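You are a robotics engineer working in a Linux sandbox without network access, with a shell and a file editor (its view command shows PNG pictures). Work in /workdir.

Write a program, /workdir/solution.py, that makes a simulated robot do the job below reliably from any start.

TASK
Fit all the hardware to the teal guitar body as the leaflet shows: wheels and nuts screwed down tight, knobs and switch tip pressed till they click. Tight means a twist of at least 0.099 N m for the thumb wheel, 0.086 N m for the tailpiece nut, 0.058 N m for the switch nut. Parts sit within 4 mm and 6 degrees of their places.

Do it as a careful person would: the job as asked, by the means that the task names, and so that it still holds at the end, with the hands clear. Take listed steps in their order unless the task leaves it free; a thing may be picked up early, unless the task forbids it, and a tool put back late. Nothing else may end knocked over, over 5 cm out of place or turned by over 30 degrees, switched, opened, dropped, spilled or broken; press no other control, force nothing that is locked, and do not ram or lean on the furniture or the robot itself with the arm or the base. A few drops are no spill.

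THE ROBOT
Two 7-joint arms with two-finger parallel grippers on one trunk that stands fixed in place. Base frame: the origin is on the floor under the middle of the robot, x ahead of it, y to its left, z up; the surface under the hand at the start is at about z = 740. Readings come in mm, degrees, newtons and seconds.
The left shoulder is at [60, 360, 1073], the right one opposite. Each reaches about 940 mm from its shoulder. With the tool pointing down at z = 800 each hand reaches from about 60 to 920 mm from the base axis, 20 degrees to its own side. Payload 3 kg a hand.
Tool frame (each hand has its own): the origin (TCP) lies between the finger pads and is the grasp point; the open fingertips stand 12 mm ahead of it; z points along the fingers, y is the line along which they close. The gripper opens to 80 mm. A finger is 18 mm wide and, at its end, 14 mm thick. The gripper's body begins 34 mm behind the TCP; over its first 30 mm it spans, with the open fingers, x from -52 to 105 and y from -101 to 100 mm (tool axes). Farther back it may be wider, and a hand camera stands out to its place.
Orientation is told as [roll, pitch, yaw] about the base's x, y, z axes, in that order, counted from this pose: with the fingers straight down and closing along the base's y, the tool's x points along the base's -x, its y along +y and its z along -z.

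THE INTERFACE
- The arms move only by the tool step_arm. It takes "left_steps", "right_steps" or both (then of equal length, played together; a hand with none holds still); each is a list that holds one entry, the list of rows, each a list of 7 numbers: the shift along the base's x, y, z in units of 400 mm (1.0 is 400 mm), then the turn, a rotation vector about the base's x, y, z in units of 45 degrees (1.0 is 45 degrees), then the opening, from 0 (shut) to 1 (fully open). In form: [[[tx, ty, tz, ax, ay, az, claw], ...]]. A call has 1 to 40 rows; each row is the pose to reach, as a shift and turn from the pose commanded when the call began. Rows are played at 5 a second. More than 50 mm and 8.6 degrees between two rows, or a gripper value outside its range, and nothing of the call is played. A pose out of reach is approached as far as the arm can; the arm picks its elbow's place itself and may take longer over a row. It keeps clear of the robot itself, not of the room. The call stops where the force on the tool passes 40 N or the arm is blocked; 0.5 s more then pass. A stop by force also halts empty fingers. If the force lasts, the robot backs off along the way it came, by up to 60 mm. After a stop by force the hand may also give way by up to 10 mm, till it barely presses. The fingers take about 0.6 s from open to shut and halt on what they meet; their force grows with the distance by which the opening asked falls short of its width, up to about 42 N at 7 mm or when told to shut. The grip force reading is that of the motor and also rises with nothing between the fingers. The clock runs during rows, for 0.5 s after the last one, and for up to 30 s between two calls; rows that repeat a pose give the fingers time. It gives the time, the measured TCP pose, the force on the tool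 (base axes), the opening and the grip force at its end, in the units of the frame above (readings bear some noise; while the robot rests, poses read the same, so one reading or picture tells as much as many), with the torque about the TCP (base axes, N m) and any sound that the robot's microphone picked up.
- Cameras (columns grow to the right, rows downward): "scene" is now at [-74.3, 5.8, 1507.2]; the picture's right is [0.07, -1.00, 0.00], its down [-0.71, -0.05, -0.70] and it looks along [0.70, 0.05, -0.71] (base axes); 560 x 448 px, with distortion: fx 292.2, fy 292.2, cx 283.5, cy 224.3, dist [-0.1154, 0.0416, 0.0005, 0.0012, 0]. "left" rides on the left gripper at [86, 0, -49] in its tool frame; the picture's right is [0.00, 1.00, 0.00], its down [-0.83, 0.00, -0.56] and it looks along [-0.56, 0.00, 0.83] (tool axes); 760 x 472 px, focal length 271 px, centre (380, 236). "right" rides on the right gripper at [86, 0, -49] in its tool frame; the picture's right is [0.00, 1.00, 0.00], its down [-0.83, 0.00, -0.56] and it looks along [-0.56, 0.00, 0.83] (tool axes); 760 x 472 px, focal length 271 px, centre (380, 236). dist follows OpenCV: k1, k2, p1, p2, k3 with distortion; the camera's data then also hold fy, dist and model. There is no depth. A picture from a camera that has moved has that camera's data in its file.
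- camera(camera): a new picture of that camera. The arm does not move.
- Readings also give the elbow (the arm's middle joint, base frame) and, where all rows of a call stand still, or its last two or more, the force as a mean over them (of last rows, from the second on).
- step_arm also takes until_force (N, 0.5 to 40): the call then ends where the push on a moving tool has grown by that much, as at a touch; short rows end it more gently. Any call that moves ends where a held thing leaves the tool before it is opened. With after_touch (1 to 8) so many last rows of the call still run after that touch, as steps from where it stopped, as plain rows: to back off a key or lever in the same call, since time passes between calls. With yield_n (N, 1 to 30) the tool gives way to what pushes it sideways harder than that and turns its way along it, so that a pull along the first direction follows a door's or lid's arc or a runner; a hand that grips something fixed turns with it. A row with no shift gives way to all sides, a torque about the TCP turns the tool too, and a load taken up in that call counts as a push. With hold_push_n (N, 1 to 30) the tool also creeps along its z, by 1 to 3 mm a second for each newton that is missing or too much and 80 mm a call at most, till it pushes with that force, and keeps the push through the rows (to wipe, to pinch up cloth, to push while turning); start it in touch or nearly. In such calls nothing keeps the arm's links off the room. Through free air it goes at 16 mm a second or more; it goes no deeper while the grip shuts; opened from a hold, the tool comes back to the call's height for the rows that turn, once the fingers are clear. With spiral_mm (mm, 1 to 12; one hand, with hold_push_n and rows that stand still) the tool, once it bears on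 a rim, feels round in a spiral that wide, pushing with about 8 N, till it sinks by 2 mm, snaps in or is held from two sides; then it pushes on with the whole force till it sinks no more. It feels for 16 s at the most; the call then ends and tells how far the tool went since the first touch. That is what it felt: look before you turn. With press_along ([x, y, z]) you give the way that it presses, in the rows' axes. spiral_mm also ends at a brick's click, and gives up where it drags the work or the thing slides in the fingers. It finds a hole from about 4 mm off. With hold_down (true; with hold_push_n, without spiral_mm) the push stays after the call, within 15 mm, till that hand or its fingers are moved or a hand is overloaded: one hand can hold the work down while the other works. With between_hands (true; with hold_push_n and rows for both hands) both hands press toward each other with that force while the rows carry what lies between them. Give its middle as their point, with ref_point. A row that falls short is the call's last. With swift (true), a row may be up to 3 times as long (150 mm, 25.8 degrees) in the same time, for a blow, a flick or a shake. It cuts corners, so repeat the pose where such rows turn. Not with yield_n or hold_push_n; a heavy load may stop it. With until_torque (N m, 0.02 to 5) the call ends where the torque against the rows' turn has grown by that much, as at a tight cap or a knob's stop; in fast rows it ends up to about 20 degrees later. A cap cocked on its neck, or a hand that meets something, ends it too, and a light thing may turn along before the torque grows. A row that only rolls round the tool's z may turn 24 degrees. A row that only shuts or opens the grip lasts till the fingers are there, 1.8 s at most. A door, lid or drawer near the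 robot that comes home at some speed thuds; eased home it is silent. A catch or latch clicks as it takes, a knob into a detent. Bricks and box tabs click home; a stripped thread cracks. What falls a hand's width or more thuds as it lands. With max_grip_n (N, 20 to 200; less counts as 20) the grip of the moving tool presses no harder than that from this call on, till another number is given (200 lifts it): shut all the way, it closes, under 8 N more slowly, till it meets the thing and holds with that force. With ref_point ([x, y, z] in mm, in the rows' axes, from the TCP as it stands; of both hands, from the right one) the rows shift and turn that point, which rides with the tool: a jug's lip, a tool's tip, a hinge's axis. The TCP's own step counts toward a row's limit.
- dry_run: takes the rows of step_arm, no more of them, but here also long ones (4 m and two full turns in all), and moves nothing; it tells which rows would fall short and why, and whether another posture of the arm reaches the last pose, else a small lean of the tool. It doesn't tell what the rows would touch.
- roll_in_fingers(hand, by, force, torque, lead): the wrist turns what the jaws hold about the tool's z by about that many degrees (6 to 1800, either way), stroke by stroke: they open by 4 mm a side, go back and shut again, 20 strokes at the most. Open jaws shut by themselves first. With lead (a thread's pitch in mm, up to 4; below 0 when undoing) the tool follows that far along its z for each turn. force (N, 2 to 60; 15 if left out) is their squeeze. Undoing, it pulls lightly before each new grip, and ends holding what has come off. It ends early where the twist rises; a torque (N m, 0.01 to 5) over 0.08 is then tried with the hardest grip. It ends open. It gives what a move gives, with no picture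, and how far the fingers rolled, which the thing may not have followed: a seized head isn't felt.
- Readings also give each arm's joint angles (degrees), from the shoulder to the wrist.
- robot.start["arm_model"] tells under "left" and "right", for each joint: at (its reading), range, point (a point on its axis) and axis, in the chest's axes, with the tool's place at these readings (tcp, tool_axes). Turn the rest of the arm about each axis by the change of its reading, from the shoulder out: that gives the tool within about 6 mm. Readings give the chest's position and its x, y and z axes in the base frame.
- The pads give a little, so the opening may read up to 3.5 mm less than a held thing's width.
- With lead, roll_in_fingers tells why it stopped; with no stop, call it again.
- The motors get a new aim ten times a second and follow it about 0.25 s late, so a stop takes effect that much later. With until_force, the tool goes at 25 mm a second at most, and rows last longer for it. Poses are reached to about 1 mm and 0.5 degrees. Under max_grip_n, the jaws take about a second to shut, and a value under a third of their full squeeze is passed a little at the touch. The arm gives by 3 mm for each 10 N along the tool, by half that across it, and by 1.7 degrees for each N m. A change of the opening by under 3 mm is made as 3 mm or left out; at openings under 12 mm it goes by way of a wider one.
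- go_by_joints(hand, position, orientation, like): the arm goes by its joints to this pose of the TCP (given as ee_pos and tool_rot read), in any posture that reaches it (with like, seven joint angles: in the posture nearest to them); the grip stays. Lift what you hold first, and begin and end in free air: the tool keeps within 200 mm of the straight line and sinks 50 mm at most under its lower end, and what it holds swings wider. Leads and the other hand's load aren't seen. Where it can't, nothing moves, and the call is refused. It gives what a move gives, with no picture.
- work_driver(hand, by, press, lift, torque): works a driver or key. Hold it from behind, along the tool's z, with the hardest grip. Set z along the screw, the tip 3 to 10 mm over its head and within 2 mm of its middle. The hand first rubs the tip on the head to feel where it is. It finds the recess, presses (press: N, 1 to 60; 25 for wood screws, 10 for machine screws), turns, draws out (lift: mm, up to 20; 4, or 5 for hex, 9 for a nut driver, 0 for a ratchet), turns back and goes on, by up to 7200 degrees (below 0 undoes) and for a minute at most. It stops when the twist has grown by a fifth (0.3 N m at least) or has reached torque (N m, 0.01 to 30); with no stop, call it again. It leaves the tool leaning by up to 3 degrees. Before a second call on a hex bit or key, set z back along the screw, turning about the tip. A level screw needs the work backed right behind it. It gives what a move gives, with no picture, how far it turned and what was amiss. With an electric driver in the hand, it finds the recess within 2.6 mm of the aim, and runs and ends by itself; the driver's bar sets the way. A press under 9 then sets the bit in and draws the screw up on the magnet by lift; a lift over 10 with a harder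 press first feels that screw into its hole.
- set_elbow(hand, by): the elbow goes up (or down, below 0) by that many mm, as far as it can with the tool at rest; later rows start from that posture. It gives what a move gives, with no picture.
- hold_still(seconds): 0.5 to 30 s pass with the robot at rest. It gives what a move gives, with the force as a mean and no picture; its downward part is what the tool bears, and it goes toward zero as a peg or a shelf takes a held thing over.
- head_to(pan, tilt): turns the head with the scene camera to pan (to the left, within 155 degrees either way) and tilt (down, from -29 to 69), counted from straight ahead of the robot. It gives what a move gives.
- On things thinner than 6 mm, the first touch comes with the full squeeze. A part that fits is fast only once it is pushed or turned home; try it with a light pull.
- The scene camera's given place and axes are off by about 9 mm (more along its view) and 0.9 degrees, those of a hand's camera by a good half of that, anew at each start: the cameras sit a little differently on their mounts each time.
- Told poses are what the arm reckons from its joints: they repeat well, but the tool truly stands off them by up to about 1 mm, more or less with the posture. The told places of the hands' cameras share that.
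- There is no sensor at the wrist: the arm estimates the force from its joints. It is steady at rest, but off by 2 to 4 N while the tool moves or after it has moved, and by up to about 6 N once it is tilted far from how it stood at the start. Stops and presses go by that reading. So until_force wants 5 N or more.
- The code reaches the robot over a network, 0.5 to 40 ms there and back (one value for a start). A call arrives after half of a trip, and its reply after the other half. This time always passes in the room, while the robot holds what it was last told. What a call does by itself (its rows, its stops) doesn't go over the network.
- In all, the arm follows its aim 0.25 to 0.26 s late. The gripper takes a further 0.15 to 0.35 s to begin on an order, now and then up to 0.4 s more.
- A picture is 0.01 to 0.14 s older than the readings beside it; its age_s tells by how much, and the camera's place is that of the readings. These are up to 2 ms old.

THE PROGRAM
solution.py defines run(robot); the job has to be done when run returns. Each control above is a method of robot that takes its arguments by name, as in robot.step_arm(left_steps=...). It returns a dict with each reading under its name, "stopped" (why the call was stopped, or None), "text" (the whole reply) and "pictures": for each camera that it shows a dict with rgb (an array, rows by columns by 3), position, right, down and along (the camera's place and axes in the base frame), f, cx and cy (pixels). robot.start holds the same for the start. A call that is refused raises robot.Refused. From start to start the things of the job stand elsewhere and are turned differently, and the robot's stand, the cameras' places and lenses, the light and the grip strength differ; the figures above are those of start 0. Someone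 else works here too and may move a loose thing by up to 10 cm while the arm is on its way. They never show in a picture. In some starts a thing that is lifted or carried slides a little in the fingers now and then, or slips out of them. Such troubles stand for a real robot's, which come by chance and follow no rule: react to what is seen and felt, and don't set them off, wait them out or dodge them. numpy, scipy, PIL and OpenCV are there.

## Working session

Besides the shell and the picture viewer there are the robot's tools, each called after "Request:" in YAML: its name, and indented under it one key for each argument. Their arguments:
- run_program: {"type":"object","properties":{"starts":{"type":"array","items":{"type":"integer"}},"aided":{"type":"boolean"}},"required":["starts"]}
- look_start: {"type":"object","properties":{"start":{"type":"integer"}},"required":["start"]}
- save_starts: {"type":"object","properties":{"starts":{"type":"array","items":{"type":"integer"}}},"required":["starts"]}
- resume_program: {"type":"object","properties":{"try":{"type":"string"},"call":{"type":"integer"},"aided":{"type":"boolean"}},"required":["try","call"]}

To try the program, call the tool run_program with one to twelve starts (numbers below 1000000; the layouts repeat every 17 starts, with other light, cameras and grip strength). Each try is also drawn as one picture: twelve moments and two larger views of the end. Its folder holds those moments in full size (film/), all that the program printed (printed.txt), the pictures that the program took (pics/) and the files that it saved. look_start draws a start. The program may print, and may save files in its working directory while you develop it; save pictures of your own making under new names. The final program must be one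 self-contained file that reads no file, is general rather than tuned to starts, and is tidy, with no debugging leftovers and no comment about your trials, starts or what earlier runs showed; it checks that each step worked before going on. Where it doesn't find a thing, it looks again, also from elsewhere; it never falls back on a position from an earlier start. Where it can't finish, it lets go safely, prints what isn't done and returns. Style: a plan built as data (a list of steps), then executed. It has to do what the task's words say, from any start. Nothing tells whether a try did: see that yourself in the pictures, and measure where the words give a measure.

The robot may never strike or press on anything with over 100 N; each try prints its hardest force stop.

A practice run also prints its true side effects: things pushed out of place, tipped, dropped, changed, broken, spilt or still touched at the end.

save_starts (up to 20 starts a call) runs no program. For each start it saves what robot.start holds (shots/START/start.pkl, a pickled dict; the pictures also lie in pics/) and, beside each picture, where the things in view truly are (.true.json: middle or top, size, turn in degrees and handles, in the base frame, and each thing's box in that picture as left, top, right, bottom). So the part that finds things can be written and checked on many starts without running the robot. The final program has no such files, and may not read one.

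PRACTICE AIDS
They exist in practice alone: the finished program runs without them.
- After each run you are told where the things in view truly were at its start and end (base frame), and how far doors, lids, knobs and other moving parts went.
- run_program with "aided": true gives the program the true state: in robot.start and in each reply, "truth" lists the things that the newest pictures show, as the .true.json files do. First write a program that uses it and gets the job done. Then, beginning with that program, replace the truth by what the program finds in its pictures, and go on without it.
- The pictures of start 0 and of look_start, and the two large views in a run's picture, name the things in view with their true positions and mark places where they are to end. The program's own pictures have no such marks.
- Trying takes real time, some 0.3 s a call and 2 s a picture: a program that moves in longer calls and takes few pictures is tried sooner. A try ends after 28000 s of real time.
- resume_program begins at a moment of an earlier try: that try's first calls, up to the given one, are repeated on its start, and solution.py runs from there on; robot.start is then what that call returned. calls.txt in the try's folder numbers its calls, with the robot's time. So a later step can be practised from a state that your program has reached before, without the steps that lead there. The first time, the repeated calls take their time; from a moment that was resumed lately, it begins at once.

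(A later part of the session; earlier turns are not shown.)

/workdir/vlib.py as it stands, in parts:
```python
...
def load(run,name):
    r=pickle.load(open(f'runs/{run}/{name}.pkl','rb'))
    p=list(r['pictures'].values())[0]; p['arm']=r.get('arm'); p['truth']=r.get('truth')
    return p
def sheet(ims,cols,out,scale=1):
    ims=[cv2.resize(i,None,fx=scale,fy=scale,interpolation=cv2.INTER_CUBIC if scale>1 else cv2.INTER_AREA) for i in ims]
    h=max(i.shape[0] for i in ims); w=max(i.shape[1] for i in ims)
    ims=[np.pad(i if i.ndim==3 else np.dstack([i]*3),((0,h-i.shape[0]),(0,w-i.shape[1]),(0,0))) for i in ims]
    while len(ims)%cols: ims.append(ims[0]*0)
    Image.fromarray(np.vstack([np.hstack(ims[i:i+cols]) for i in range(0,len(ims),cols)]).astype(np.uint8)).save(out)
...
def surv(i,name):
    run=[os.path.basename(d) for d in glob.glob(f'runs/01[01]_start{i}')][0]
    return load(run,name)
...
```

```bash
cd /workdir; ls; cat lib1.py; cat vlib.py
```

```text
ex1.py
ex2.py
ex3.py
ex4.py
ex5.py
ex6.py
fitg.py
geo.py
gfit.pkl
lib0.py
lib1.py
pics
runs
sheet.py
shots
solution.py
start0
v
vlib.py
import numpy as np, cv2, pickle, time
from scipy.spatial.transform import Rotation as Rot
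R0=np.diag([-1.,1.,-1.])
def rot_of(rpy): return Rot.from_euler('xyz',rpy,degrees=True).as_matrix()@R0
def YP(yaw,pitch=0): return rot_of([0,pitch,yaw])
CAM_P=np.array([86.,0,-49]); CAM_A=np.array([-0.5628,0,0.8266])
class Hand:
    def __init__(s,robot,name,r=None):
        s.robot=robot; s.name=name; s.read(r or robot.start); s.sync(); s.g=min(1,s.gap/80) if r is None and s.r[name+'_finger_force']<10 else 0
    def read(s,r):
        s.r=r; n=s.name; s.rpy=r[n+'_tool_rot']; s.q=r[n+'_joint angles']
        s.mp=np.array(r[n+'_ee_pos'],float); s.mR=rot_of(s.rpy); s.gap=r[n+'_finger_gap']; s.f=np.array(r[n+'_ft_force']); s.tq=np.array(r[n+'_ft_torque'])
    def sync(s):
        s.p=s.mp.copy(); s.pitch=s.rpy[1]; sh=360 if s.name=='left' else -360; sg=-1 if s.name=='left' else 1
        phi=np.degrees(np.arctan2(s.p[1]-sh,s.p[0]-60))+45*sg
        s.yaw=(s.rpy[2]-phi+180)%360-180+phi; s.R=s.mR.copy()
    def path(s,p=None,yaw=None,pitch=None,g=None,step=45,ang=8,hold=0,frm=None):
        p0,y0,t0,g0=frm or (s.p,s.yaw,s.pitch,s.g)
        p=p0 if p is None else np.array(p,float); yaw=y0 if yaw is None else yaw; pitch=t0 if pitch is None else pitch; g=g0 if g is None else g
        n=max(1,int(np.ceil(max(np.linalg.norm(p-p0)/step,np.hypot(yaw-y0,pitch-t0)/ang))))
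        w=[(p0+(p-p0)*i/n,y0+(yaw-y0)*i/n,t0+(pitch-t0)*i/n,g) for i in range(1,n+1)]
        return w+[w[-1]]*hold
    def move(s,p=None,yaw=None,pitch=None,g=None,step=45,ang=8,hold=0,**kw):
        return play({s:s.path(p,yaw,pitch,g,step,ang,hold)},**kw)
    def pic(s,name=None):
        r=s.robot.camera(camera=s.name); r['arm']=s.r
        if name: pickle.dump(r,open(name+'.pkl','wb'))
        return r
def play(paths,**kw):
    n=max(len(w) for w in paths.values()); robot=next(iter(paths)).robot
    paths={h:w+[w[-1]]*(n-len(w)) for h,w in paths.items()}
    for i in range(0,n,40):
        steps={h.name+'_steps':[[[float(x) for x in np.r_[(p-h.p)/400,Rot.from_matrix(YP(y,t)@h.R.T).as_rotvec(degrees=True)/45,g]] for p,y,t,g in w[i:i+40]]] for h,w in paths.items()}
        r=robot.step_arm(**steps,**kw)
        for h,w in paths.items():
            h.read(r); h.p,h.yaw,h.pitch,h.g=w[i:i+40][-1]; h.R=YP(h.yaw,h.pitch)
            if r['stopped'] or 'hold_push_n' in kw: h.sync()
        if r['stopped']: break
    return r
def show(a,tag,r=None):
    r=r or a.r; n=a.name
    extra=[l for l in r['text'].split('\n') if not l.startswith(('left_','right_','chest','head','t:','left joints','right joints'))]
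    print(tag,'t',r['t'],a.mp,r[n+'_tool_rot'],'F',a.f,'T',a.tq,'gap',a.gap,r[n+'_finger_force'],'|',' / '.join(extra)[:200],flush=True)
def camat(cam,yaw,pitch): return np.array(cam,float)-YP(yaw,pitch)@CAM_P
def truth(r,name): return [(t['centre'],t['yaw'],t['tilt']) for t in r['truth'] if t['name']==name]
import pickle,numpy as np,cv2
from PIL import Image
def load(run,name):
    r=pickle.load(open(f'runs/{run}/{name}.pkl','rb'))
    p=list(r['pictures'].values())[0]; p['arm']=r.get('arm'); p['truth']=r.get('truth')
    return p
def sheet(ims,cols,out,scale=1):
    ims=[cv2.resize(i,None,fx=scale,fy=scale,interpolation=cv2.INTER_CUBIC if scale>1 else cv2.INTER_AREA) for i in ims]
    h=max(i.shape[0] for i in ims); w=max(i.shape[1] for i in ims)
    ims=[np.pad(i if i.ndim==3 else np.dstack([i]*3),((0,h-i.shape[0]),(0,w-i.shape[1]),(0,0))) for i in ims]
    while len(ims)%cols: ims.append(ims[0]*0)
    Image.fromarray(np.vstack([np.hstack(ims[i:i+cols]) for i in range(0,len(ims),cols)]).astype(np.uint8)).save(out)
def proj(p,X):
    d=np.asarray(X,float)-p['position']; z=d@p['along']; x=d@p['right']/z; y=d@p['down']/z
    if 'dist' in p:
        k1,k2,p1,p2,k3=p['dist']; r2=x*x+y*y; s=1+k1*r2+k2*r2*r2+k3*r2**3
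        x,y=x*s+2*p1*x*y+p2*(r2+2*x*x), y*s+p1*(r2+2*y*y)+2*p2*x*y
    uv=np.stack([p['cx']+p['f']*x,p['cy']+p.get('fy',p['f'])*y],-1)
    uv[z<1]=-1e4
    return uv
def ray(p,u,v):
    K=np.array([[p['f'],0,p['cx']],[0,p.get('fy',p['f']),p['cy']],[0,0,1]])
    x,y=cv2.undistortPoints(np.array([[[u,v]]],float),K,p.get('dist',np.zeros(5)))[0,0]
    return p['along']+x*p['right']+y*p['down']
def hit(p,u,v,z):
    d=ray(p,u,v); return p['position']+d*(z-p['position'][2])/d[2]
def ortho(p,x0,x1,y0,y1,z,res):
    xs=np.arange(x1,x0,-res); ys=np.arange(y1,y0,-res)
    X,Y=np.meshgrid(xs,ys,indexing='ij'); uv=proj(p,np.stack([X,Y,X*0+z],-1)).astype(np.float32)
    return cv2.remap(p['rgb'],uv[...,0],uv[...,1],cv2.INTER_CUBIC)
def start(i): return pickle.load(open(f'shots/{i}/start.pkl','rb'))
import glob,os
def surv(i,name):
    run=[os.path.basename(d) for d in glob.glob(f'runs/01[01]_start{i}')][0]
    return load(run,name)
STARTS=[i for i in range(17) if i!=14]
```

```bash
cd /workdir; cat geo.py; cat fitg.py; cat ex6.py; ls runs; ls runs/012_start5 runs/012_start8
```

```text
# offline geometry fitting
from vlib import *
from scipy.spatial.transform import Rotation as Rot
from scipy.optimize import least_squares
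from scipy.ndimage import gaussian_filter1d
def calibrated(p,c,d=None):
    """c: shift (camera axes) + rotvec deg (camera axes) + f scale; d: base-frame perturbation"""
    A=np.array([p['right'],p['down'],p['along']]).T
    q=dict(p); q['position']=p['position']+A@c[:3]
    B=A@Rot.from_rotvec(c[3:6],degrees=True).as_matrix()
    if len(c)>6: q['f']=p['f']*(1+c[6]/100)
    if d is not None:
        q['position']=q['position']+d[:3]; B=Rot.from_rotvec(d[3:6],degrees=True).as_matrix()@B
    q['right'],q['down'],q['along']=B.T
    return q
def circle(x,y,z,r,n):
    a=np.arange(n)*2*np.pi/n; return np.c_[x+r*np.cos(a),y+r*np.sin(a),a*0+z],np.c_[-np.sin(a),np.cos(a),a*0]
def seg(a,b,n,m=0.1):
    a=np.array(a,float);b=np.array(b,float); t=np.linspace(m,1-m,n)[:,None]; d=(b-a)/np.linalg.norm(b-a)
    return a+(b-a)*t,np.tile(d,(n,1))
def poly(pts,n):
    return cat([seg(pts[i],pts[(i+1)%len(pts)],n) for i in range(len(pts))])
def rect(x,y,z,w,h,n): return poly([(x-w/2,y-h/2,z),(x+w/2,y-h/2,z),(x+w/2,y+h/2,z),(x-w/2,y+h/2,z)],n)
def sides(x,y,r,z0,z1,eye,n):
    d=np.array([eye[0]-x,eye[1]-y]); D=np.linalg.norm(d); a=np.arctan2(d[1],d[0]); b=np.arccos(min(1,r/D))
    return cat([seg((x+r*np.cos(a+s*b),y+r*np.sin(a+s*b),z0),(x+r*np.cos(a+s*b),y+r*np.sin(a+s*b),z1),n) for s in (1,-1)])
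def cat(l): return np.vstack([a[0] for a in l]),np.vstack([a[1] for a in l])
def hidden(P,eye,cyls):
    h=np.zeros(len(P),bool); d=eye-P
    for x,y,r,z0,z1 in cyls:
        t0=np.clip((z0-P[:,2])/d[:,2],0,1); t1=np.clip((z1-0.2-P[:,2])/d[:,2],0,1)
        o=P[:,:2]-[x,y]; t=np.clip(-(o*d[:,:2]).sum(1)/((d[:,:2]**2).sum(1)+1e-9),t0,t1)
        h|=(t1>t0)&(np.linalg.norm(o+t[:,None]*d[:,:2],axis=1)<r-0.2)
    return h
def fingers(uv):
    return (uv[:,1]>325)&(np.abs(uv[:,0]-380)>95)&(np.abs(uv[:,0]-380)<200+(uv[:,1]-325))
def search(im,uv,n,rng):
    s=np.arange(-rng-2,rng+2.01,0.25); t=np.c_[-n[:,1],n[:,0]]; prof=0
    for o in (-1,0,1):
        q=(uv[:,None]+s[None,:,None]*n[:,None]+o*t[:,None]).astype(np.float32)
        prof=prof+cv2.remap(im,q[...,0],q[...,1],cv2.INTER_LINEAR)/3
    g=np.linalg.norm(gaussian_filter1d(prof,2.5,axis=1,order=1),axis=2)*4
    pk=(g[:,1:-1]>=g[:,2:])&(g[:,1:-1]>g[:,:-2]); ss=s[1:-1]
    sc=np.where(pk&(np.abs(ss)<=rng),np.sqrt(g[:,1:-1])*np.exp(-0.5*(ss/rng)**2),0); k=sc.argmax(1); i=np.arange(len(uv))
    a,b,c=g[i,k],g[i,k+1],g[i,k+2]
    return ss[k]+0.25*np.clip(0.5*(a-c)/(a-2*b+c-1e-9),-1,1),np.where(sc[i,k]>0,b,0)
def fit(params,sig,views,model,ranges,thr=4,mask=fingers,per_view=(0.4,0.06),verbose=True,D=None):
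    """model(prm,k,cam)->P,T,vis ; params dict incl c0..c6"""
    names=[k for k in params if sig.get(k,10)>0]; x0={k:params[k] for k in names}; nv=len(views)
    if D is None: D=np.zeros((nv,6))
    ims=[v['rgb'].astype(np.float32) for v in views]
    def ev(prm,k,d):
        cam=calibrated(views[k],np.array([prm[f'c{i}'] for i in range(7)]),d)
        P,T,vis=model(prm,k,cam); uv=proj(cam,P); return uv,proj(cam,P+0.01*T)-uv,vis
    for rng in ranges:
        N=len(names)+6*nv; H=np.zeros((N,N)); b=np.zeros(N); allr=[]; out=[]
        for k in range(nv):
            uv,t,vis=ev(params,k,D[k]); n=np.c_[-t[:,1],t[:,0]]; ln=np.linalg.norm(n,axis=1); n/=ln[:,None]+1e-12
            ok=vis&(uv[:,0]>6)&(uv[:,0]<754)&(uv[:,1]>6)&(uv[:,1]<466)&~mask(uv)&(ln>0.003)
            if ok.sum()<3: out.append((uv[ok],uv[ok],uv[ok][:,0])); continue
            r,g=search(ims[k],uv[ok],n[ok],rng)
            w=(g>thr)*np.minimum(g/12,1)/(1+(r/(0.25*rng+0.15))**2)/0.7**2
            J=np.zeros((ok.sum(),N))
            for j,nm in enumerate(names):
                q=dict(params); q[nm]+=0.01; J[:,j]=((ev(q,k,D[k])[0]-uv)[ok]*n[ok]).sum(1)/0.01
            for j in range(6):
                d=D[k].copy(); d[j]+=0.01; J[:,len(names)+6*k+j]=((ev(params,k,d)[0]-uv)[ok]*n[ok]).sum(1)/0.01
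            H+=J.T@(J*w[:,None]); b+=J.T@(w*r); allr.append(r[g>thr]); out.append((uv[ok],uv[ok]+n[ok]*r[:,None],g))
        pr=np.r_[[1/sig.get(k,10)**2 for k in names],np.tile([per_view[0]**-2]*3+[per_view[1]**-2]*3,nv)]
        cur=np.r_[[params[k]-x0[k] for k in names],D.ravel()]
        dx=np.linalg.solve(H+np.diag(pr),b-pr*cur)
        for j,k in enumerate(names): params[k]+=dx[j]
        D+=dx[len(names):].reshape(nv,6); allr=np.concatenate(allr)
        if verbose: print('rng',rng,'n',len(allr),'med',np.median(np.abs(allr)).round(3))
    sd=np.sqrt(np.diag(np.linalg.inv(H+np.diag(pr))))
    if verbose: print('  '.join(f'{k}={params[k]:.2f}({sd[j]:.2f})' for j,k in enumerate(names)))
    return params,D,out
def draw(v,o,box,s):
    im=cv2.resize(v['rgb'],None,fx=s,fy=s,interpolation=cv2.INTER_CUBIC)
    for a in o[0]: cv2.circle(im,tuple(np.round((a+0.5)*s-0.5).astype(int)),1,(255,0,0),-1)
    return im[box[1]*s:box[3]*s,box[0]*s:box[2]*s]
from geo import *
V=[load('005_start2',f'g{k}') for k in range(19)]
obs={0:[(365,201),(404,202),(403,272),(364,272)],1:[(363,200),(404,201),(402,260),(366,260)],4:[(217,180),(284,180),(284,301),(217,301)],5:[(191,173),(267,173),(293,276),(233,277)],
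10:[(137,103),(211,181),(128,239),(46,185)],12:[(455,179),(523,178),(523,301),(455,301)],13:[(464,174),(545,174),(509,278),(447,278)]}
def res(x):
    C=np.array([[x[6]+a*x[9]/2,x[7]+b*x[10]/2,x[8]] for a,b in ((-1,-1),(-1,1),(1,1),(1,-1))])
    return np.concatenate([(proj(calibrated(V[k],x[:6]),C)-o).ravel() for k,o in obs.items()]+[x[:3]/5,x[3:6]/0.5])
s=least_squares(res,[0,0,0,0,0,0,460,-12,783,72,40]); print(s.x.round(2),np.abs(s.fun).max())
x=s.x
prm={f'c{i}':x[i] for i in range(6)}; prm['c6']=0
prm.update(gx=x[6],gy=x[7],gyaw=-90,top=x[8],cw=x[10],cl=x[9],nx=80,ny=0,px=-55,ps=37,pf=6,pfz=1.5,pr=2.5,pz=27,sx=-107,ss=41,sf=8,sfz=1.5,sr=4,sz=25,
  k0x=-33,k0y=-98,k1x=-77,k1y=-127,k2x=-111,k2y=-89,k3x=-151,k3y=-101,kh=6.5,khz=2,kr=3,kz=16,wx=124,wy=87,wr=6,wz=11,lr=1.6,lz=27,qx=123,qw=53)
def model(q,k,cam):
    R=Rot.from_euler('z',q['gyaw'],degrees=True).as_matrix(); o=np.array([q['gx'],q['gy'],q['top']]); eye=R.T@(cam['position']-o)
    L=[rect(0,0,0,q['cw'],q['cl'],14),rect(q['nx'],q['ny'],0,q['cw'],q['cl'],14)]; C=[]
    L+=[seg((q['qx'],-25,0),(q['qx'],25,0),14)]+[seg((q['qx'],s*q['qw']/2,0),(q['qx']+35,s*q['qw']/2,0),10) for s in (1,-1)]
    for a in 'ps':
        for s in (1,-1):
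            x,y=q[a+'x'],s*q[a+'s']
            L+=[circle(x,y,q[a+'fz'],q[a+'f'],20),sides(x,y,q[a+'r'],3,20,eye,6),circle(x,y,q[a+'z'],q[a+'r'],10)]; C+=[(x,y,q[a+'r'],0,q[a+'z'])]
    for i in range(4):
        x,y=q[f'k{i}x'],q[f'k{i}y']
        L+=[poly([(x+q['kh']*np.cos(a),y+q['kh']*np.sin(a),q['khz']) for a in np.radians(np.arange(6)*60+90)],3),sides(x,y,q['kr'],4,13,eye,5),circle(x,y,q['kz'],q['kr'],12)]; C+=[(x,y,q['kr'],0,q['kz'])]
    x,y=q['wx'],q['wy']
    L+=[circle(x,y,q['wz'],q['wr'],20),sides(x,y,q['wr'],1,9,eye,5),sides(x,y,q['lr'],13,24,eye,6),circle(x,y,q['lz'],q['lr'],8),circle(x,y,0,q['wr'],20)]; C+=[(x,y,q['lr'],0,q['lz']),(x,y,q['wr'],0,q['wz'])]
    P,T=cat(L); return P@R.T+o,T@R.T,~hidden(P,eye,C)
sig={k:0 for k in prm}; sig.update({k:3 for k in 'c0 c1 c2 gx gy gyaw top cw cl nx ny qx qw'.split()}); sig.update(c3=.5,c4=.5,c5=.5)
prm,D,out=fit(prm,sig,V,model,[5,4,3])
sig.update({k:3 for k in prm if k[0] in 'pskwl'}); sig['c6']=0.5
prm,D,out=fit(prm,sig,V,model,[5,4,4,3,3,2,2,1.5,1.5,1.2],D=D)
print(D.round(2))
pickle.dump((prm,D),open('gfit.pkl','wb'))
sheet([draw(V[9],out[9],(260,150,560,400),3),draw(V[5],out[5],(260,10,560,330),3),draw(V[18],out[18],(340,180,420,270),3),draw(V[16],out[16],(360,180,440,270),3)],4,'v/a.png')
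Image.fromarray(np.hstack([draw(V[9],out[9],(260,150,530,410),3),np.vstack([draw(V[18],out[18],(345,185,405,265),5)[:390],draw(V[16],out[16],(370,180,430,260),5)[:390]])])).save('v/a.png')
def Rz(a): a=np.radians(a); return np.array([[np.cos(a),-np.sin(a)],[np.sin(a),np.cos(a)]])
def near(y,c=0): return (y-c+90)%180-90+c
def run(robot):
    L=Hand(robot,'left'); R=Hand(robot,'right'); S=robot.start
    (gx,gy,_),gyaw,_=truth(S,'guitar body')[0]
    def G(x,y): return np.array([gx,gy])+Rz(gyaw)@[x-4.2,y+0.7]
    play({L:L.path([420,450,1000],0,0),R:R.path([420,-450,1000],0,0)})
    def look(h,name,tag=None):
        r=h.pic(tag); print('    truth',name,truth(r,name))
    def pick(h,xy,z,yaw,w):
        h.move([*xy[:2],850],yaw,0,min(1,(w+16)/80)); h.move([*xy[:2],z],hold=1); h.move(g=0,hold=3); show(h,'grip'); h.move([*xy[:2],860])
    def insert(h,xy,z,yaw,name,push=8,tag='x'):
        h.move([*xy,860],yaw); h.move([*xy,z],hold=1); look(h,name,tag+'hover')
        h.move(hold=10,hold_push_n=push,spiral_mm=3); show(h,'spiral'); look(h,name,tag+'in')
    def release(h,name,tag='x'):
        h.move(g=(h.gap+8)/80,hold=2); h.move(h.p+[0,0,60],hold=1); look(h,name,tag+'out')
    def screw(h,name,lead,hi,lo,w,n=12,tq=0.2):
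        op=(w+7)/80
        for i in range(n):
            W=h.path(g=op,hold=2); W+=h.path(yaw=hi,ang=23.9,frm=W[-1]); W+=h.path(g=0,hold=2,frm=W[-1]); play({h:W}); 
            r=h.move(h.p-[0,0,lead*(hi-lo)/360],lo,ang=23.9,until_torque=tq); show(h,f'stroke {h.q}')
            if i%2==0 or r['stopped']: look(h,name)
            if r['stopped']: break
        for i in range(6):
            h.move(yaw=h.yaw-3,hold=3); show(h,'slow')
        look(h,name,'tight')
    def az(h,xy): return np.degrees(np.arctan2(xy[1]+360,xy[0]-60))
    if gx==497:
        pick(R,truth(S,'thumb wheel')[1][0],753,0,22); p=G(-55,-37); insert(R,p,824,0,'thumb wheel'); screw(R,'thumb wheel',0.8,az(R,p)+195,az(R,p)-100,22); release(R,'thumb wheel')
    if gx==495:
        c,y,_=truth(S,'tailpiece')[0]; pick(L,c,753,near(y+90),18); insert(L,G(-107,0),822,gyaw+90,'tailpiece',tag='t'); release(L,'tailpiece','t'); L.move([420,450,1000],0,0)
        pick(R,truth(S,'tailpiece nut')[1][0],753,0,22); p=G(-107,-41); insert(R,p,822,0,'tailpiece nut'); screw(R,'tailpiece nut',1.0,az(R,p)+195,az(R,p)-100,22); release(R,'tailpiece nut')
    if gx==565:
        c,y,_=truth(S,'black pickup')[0]; pick(L,c,772,near(y+90,-30),38); insert(L,G(0,0),818,gyaw+90,'black pickup',tag='p'); release(L,'black pickup','p')
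        c,y,_=truth(S,'pickup ring')[1]; pick(L,c,753,near(y+90),50); insert(L,G(0,0),812,gyaw+90,'pickup ring',tag='r'); release(L,'pickup ring','r')
        c,y,_=truth(S,'guitar bridge')[0]; pick(L,c,753,near(y+90),14); insert(L,G(-55,0),824,gyaw+90,'guitar bridge',tag='b'); release(L,'guitar bridge','b')
    if gx==618:
        pick(R,truth(S,'switch ring')[0][0],766,0,36); p=G(125,86); insert(R,p,816,0,'switch ring',tag='s'); release(R,'switch ring','s')
        pick(R,[647,-301],753,0,20); insert(R,p,809,0,'switch nut',tag='n'); screw(R,'switch nut',0.8,80,-70,20,tq=0.15); release(R,'switch nut')
    if gx==559:
        for k,(nm,i,xy,w) in enumerate((('cream knob',0,(-33,-96),25),('black knob',1,(-77,-125),25))):
            pick(R,truth(S,nm)[i][0],756,0,25); p=G(*xy); insert(R,p,815,0,nm,push=8 if k==0 else 25,tag=f'k{k}')
            if k==0:
                for j in range(14): R.move(R.p-[0,0,1.0],hold=2); show(R,'press')
            look(R,nm); R.move(R.p+[0,0,8],until_force=6,step=1); show(R,'pull'); release(R,nm,f'k{k}')
    if gx in (462,478,449,516):
        for h,o,sg in ((R,L,1),(L,R,-1)):
            for k,(yaw,g,d,z) in enumerate(((-55,1,70,130),(-10,0,50,110),(40,0.5,80,150),(90,1,50,120),(135,0.25,70,140),(180,0,40,120),(225,0.75,70,140))):
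                yaw*=sg; c=np.r_[G(-10,0)-d*Rz(yaw)[:,0],782+z]
                h.move(camat(c,yaw,0),yaw,0,g,hold=3); h.pic(f'D{k}'+h.name[0].upper()); print(h.q)
            h.move(h.p+[0,0,50],0); h.move([400,-420*sg,1000],0,0,1)
    if gx==439:
        R.move([400,-60,880],0,0,0.3); 
        for k,y in enumerate((0,90,180)):
            R.move(yaw=y,ang=23); L.move(camat([400,170,900],-90,-55),-90,-55,hold=2); L.pic(f'H{k}'); pickle.dump(R.r,open(f'HR{k}.pkl','wb'))
        L.move([420,450,1000],0,0); R.move([420,-450,1000],0,0)
        for yaw,pitch in ((0,-35),(0,-25),(0,50),(0,62)):
            L.move([520,430,850],yaw,pitch,0.2); L.move([520,430,790]); L.move([520,430,740],step=2,until_force=6); show(L,f'tilt {pitch} {L.q}'); L.move([520,430,850])
        L.move(pitch=0)
002_start1
003_start2
004_start2
005_start2
006_start2
007_start2
008_start2
009_start2
010_start0
010_start1
010_start5
010_start8
011_start10
011_start11
011_start12
011_start13
011_start15
011_start16
011_start2
011_start3
011_start4
011_start6
011_start7
011_start9
012_start10
012_start13
012_start15
012_start16
012_start3
012_start4
012_start5
012_start6
012_start7
012_start8
runs/012_start5:
D0L.pkl
D0R.pkl
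D1L.pkl
D1R.pkl
D2L.pkl
D2R.pkl
D3L.pkl
D3R.pkl
D4L.pkl
D4R.pkl
D5L.pkl
D5R.pkl
D6L.pkl
D6R.pkl
calls.txt
film
film.png
pics
printed.txt
solution.py

runs/012_start8:
H0.pkl
H1.pkl
H2.pkl
HR0.pkl
HR1.pkl
HR2.pkl
calls.txt
film
film.png
pics
printed.txt
solution.py
```

View /workdir/start0/pics/000_scene.png

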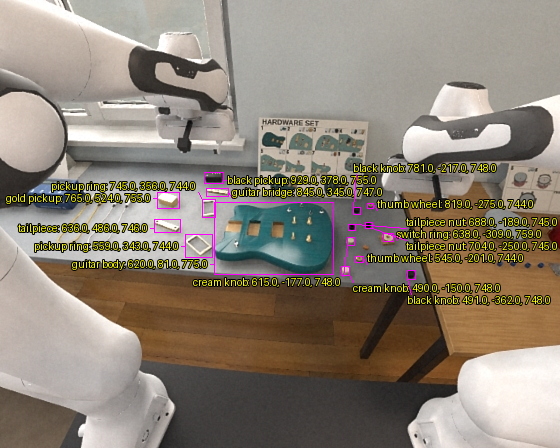

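```bash
cd /workdir
python -c "
from vlib import *
sheet([load('004_start2',f'leaf{k}')['rgb'] for k in (0,1,3,5)],2,'v/a.png')
sheet([surv(0,n)['rgb'] for n in ('AL','AR','BL','BR')],2,'v/b.png')
sheet([load('012_start5',f'D{k}R')['rgb'] for k in range(6)],2,'v/c.png')
"
```

```text
(no output)
```

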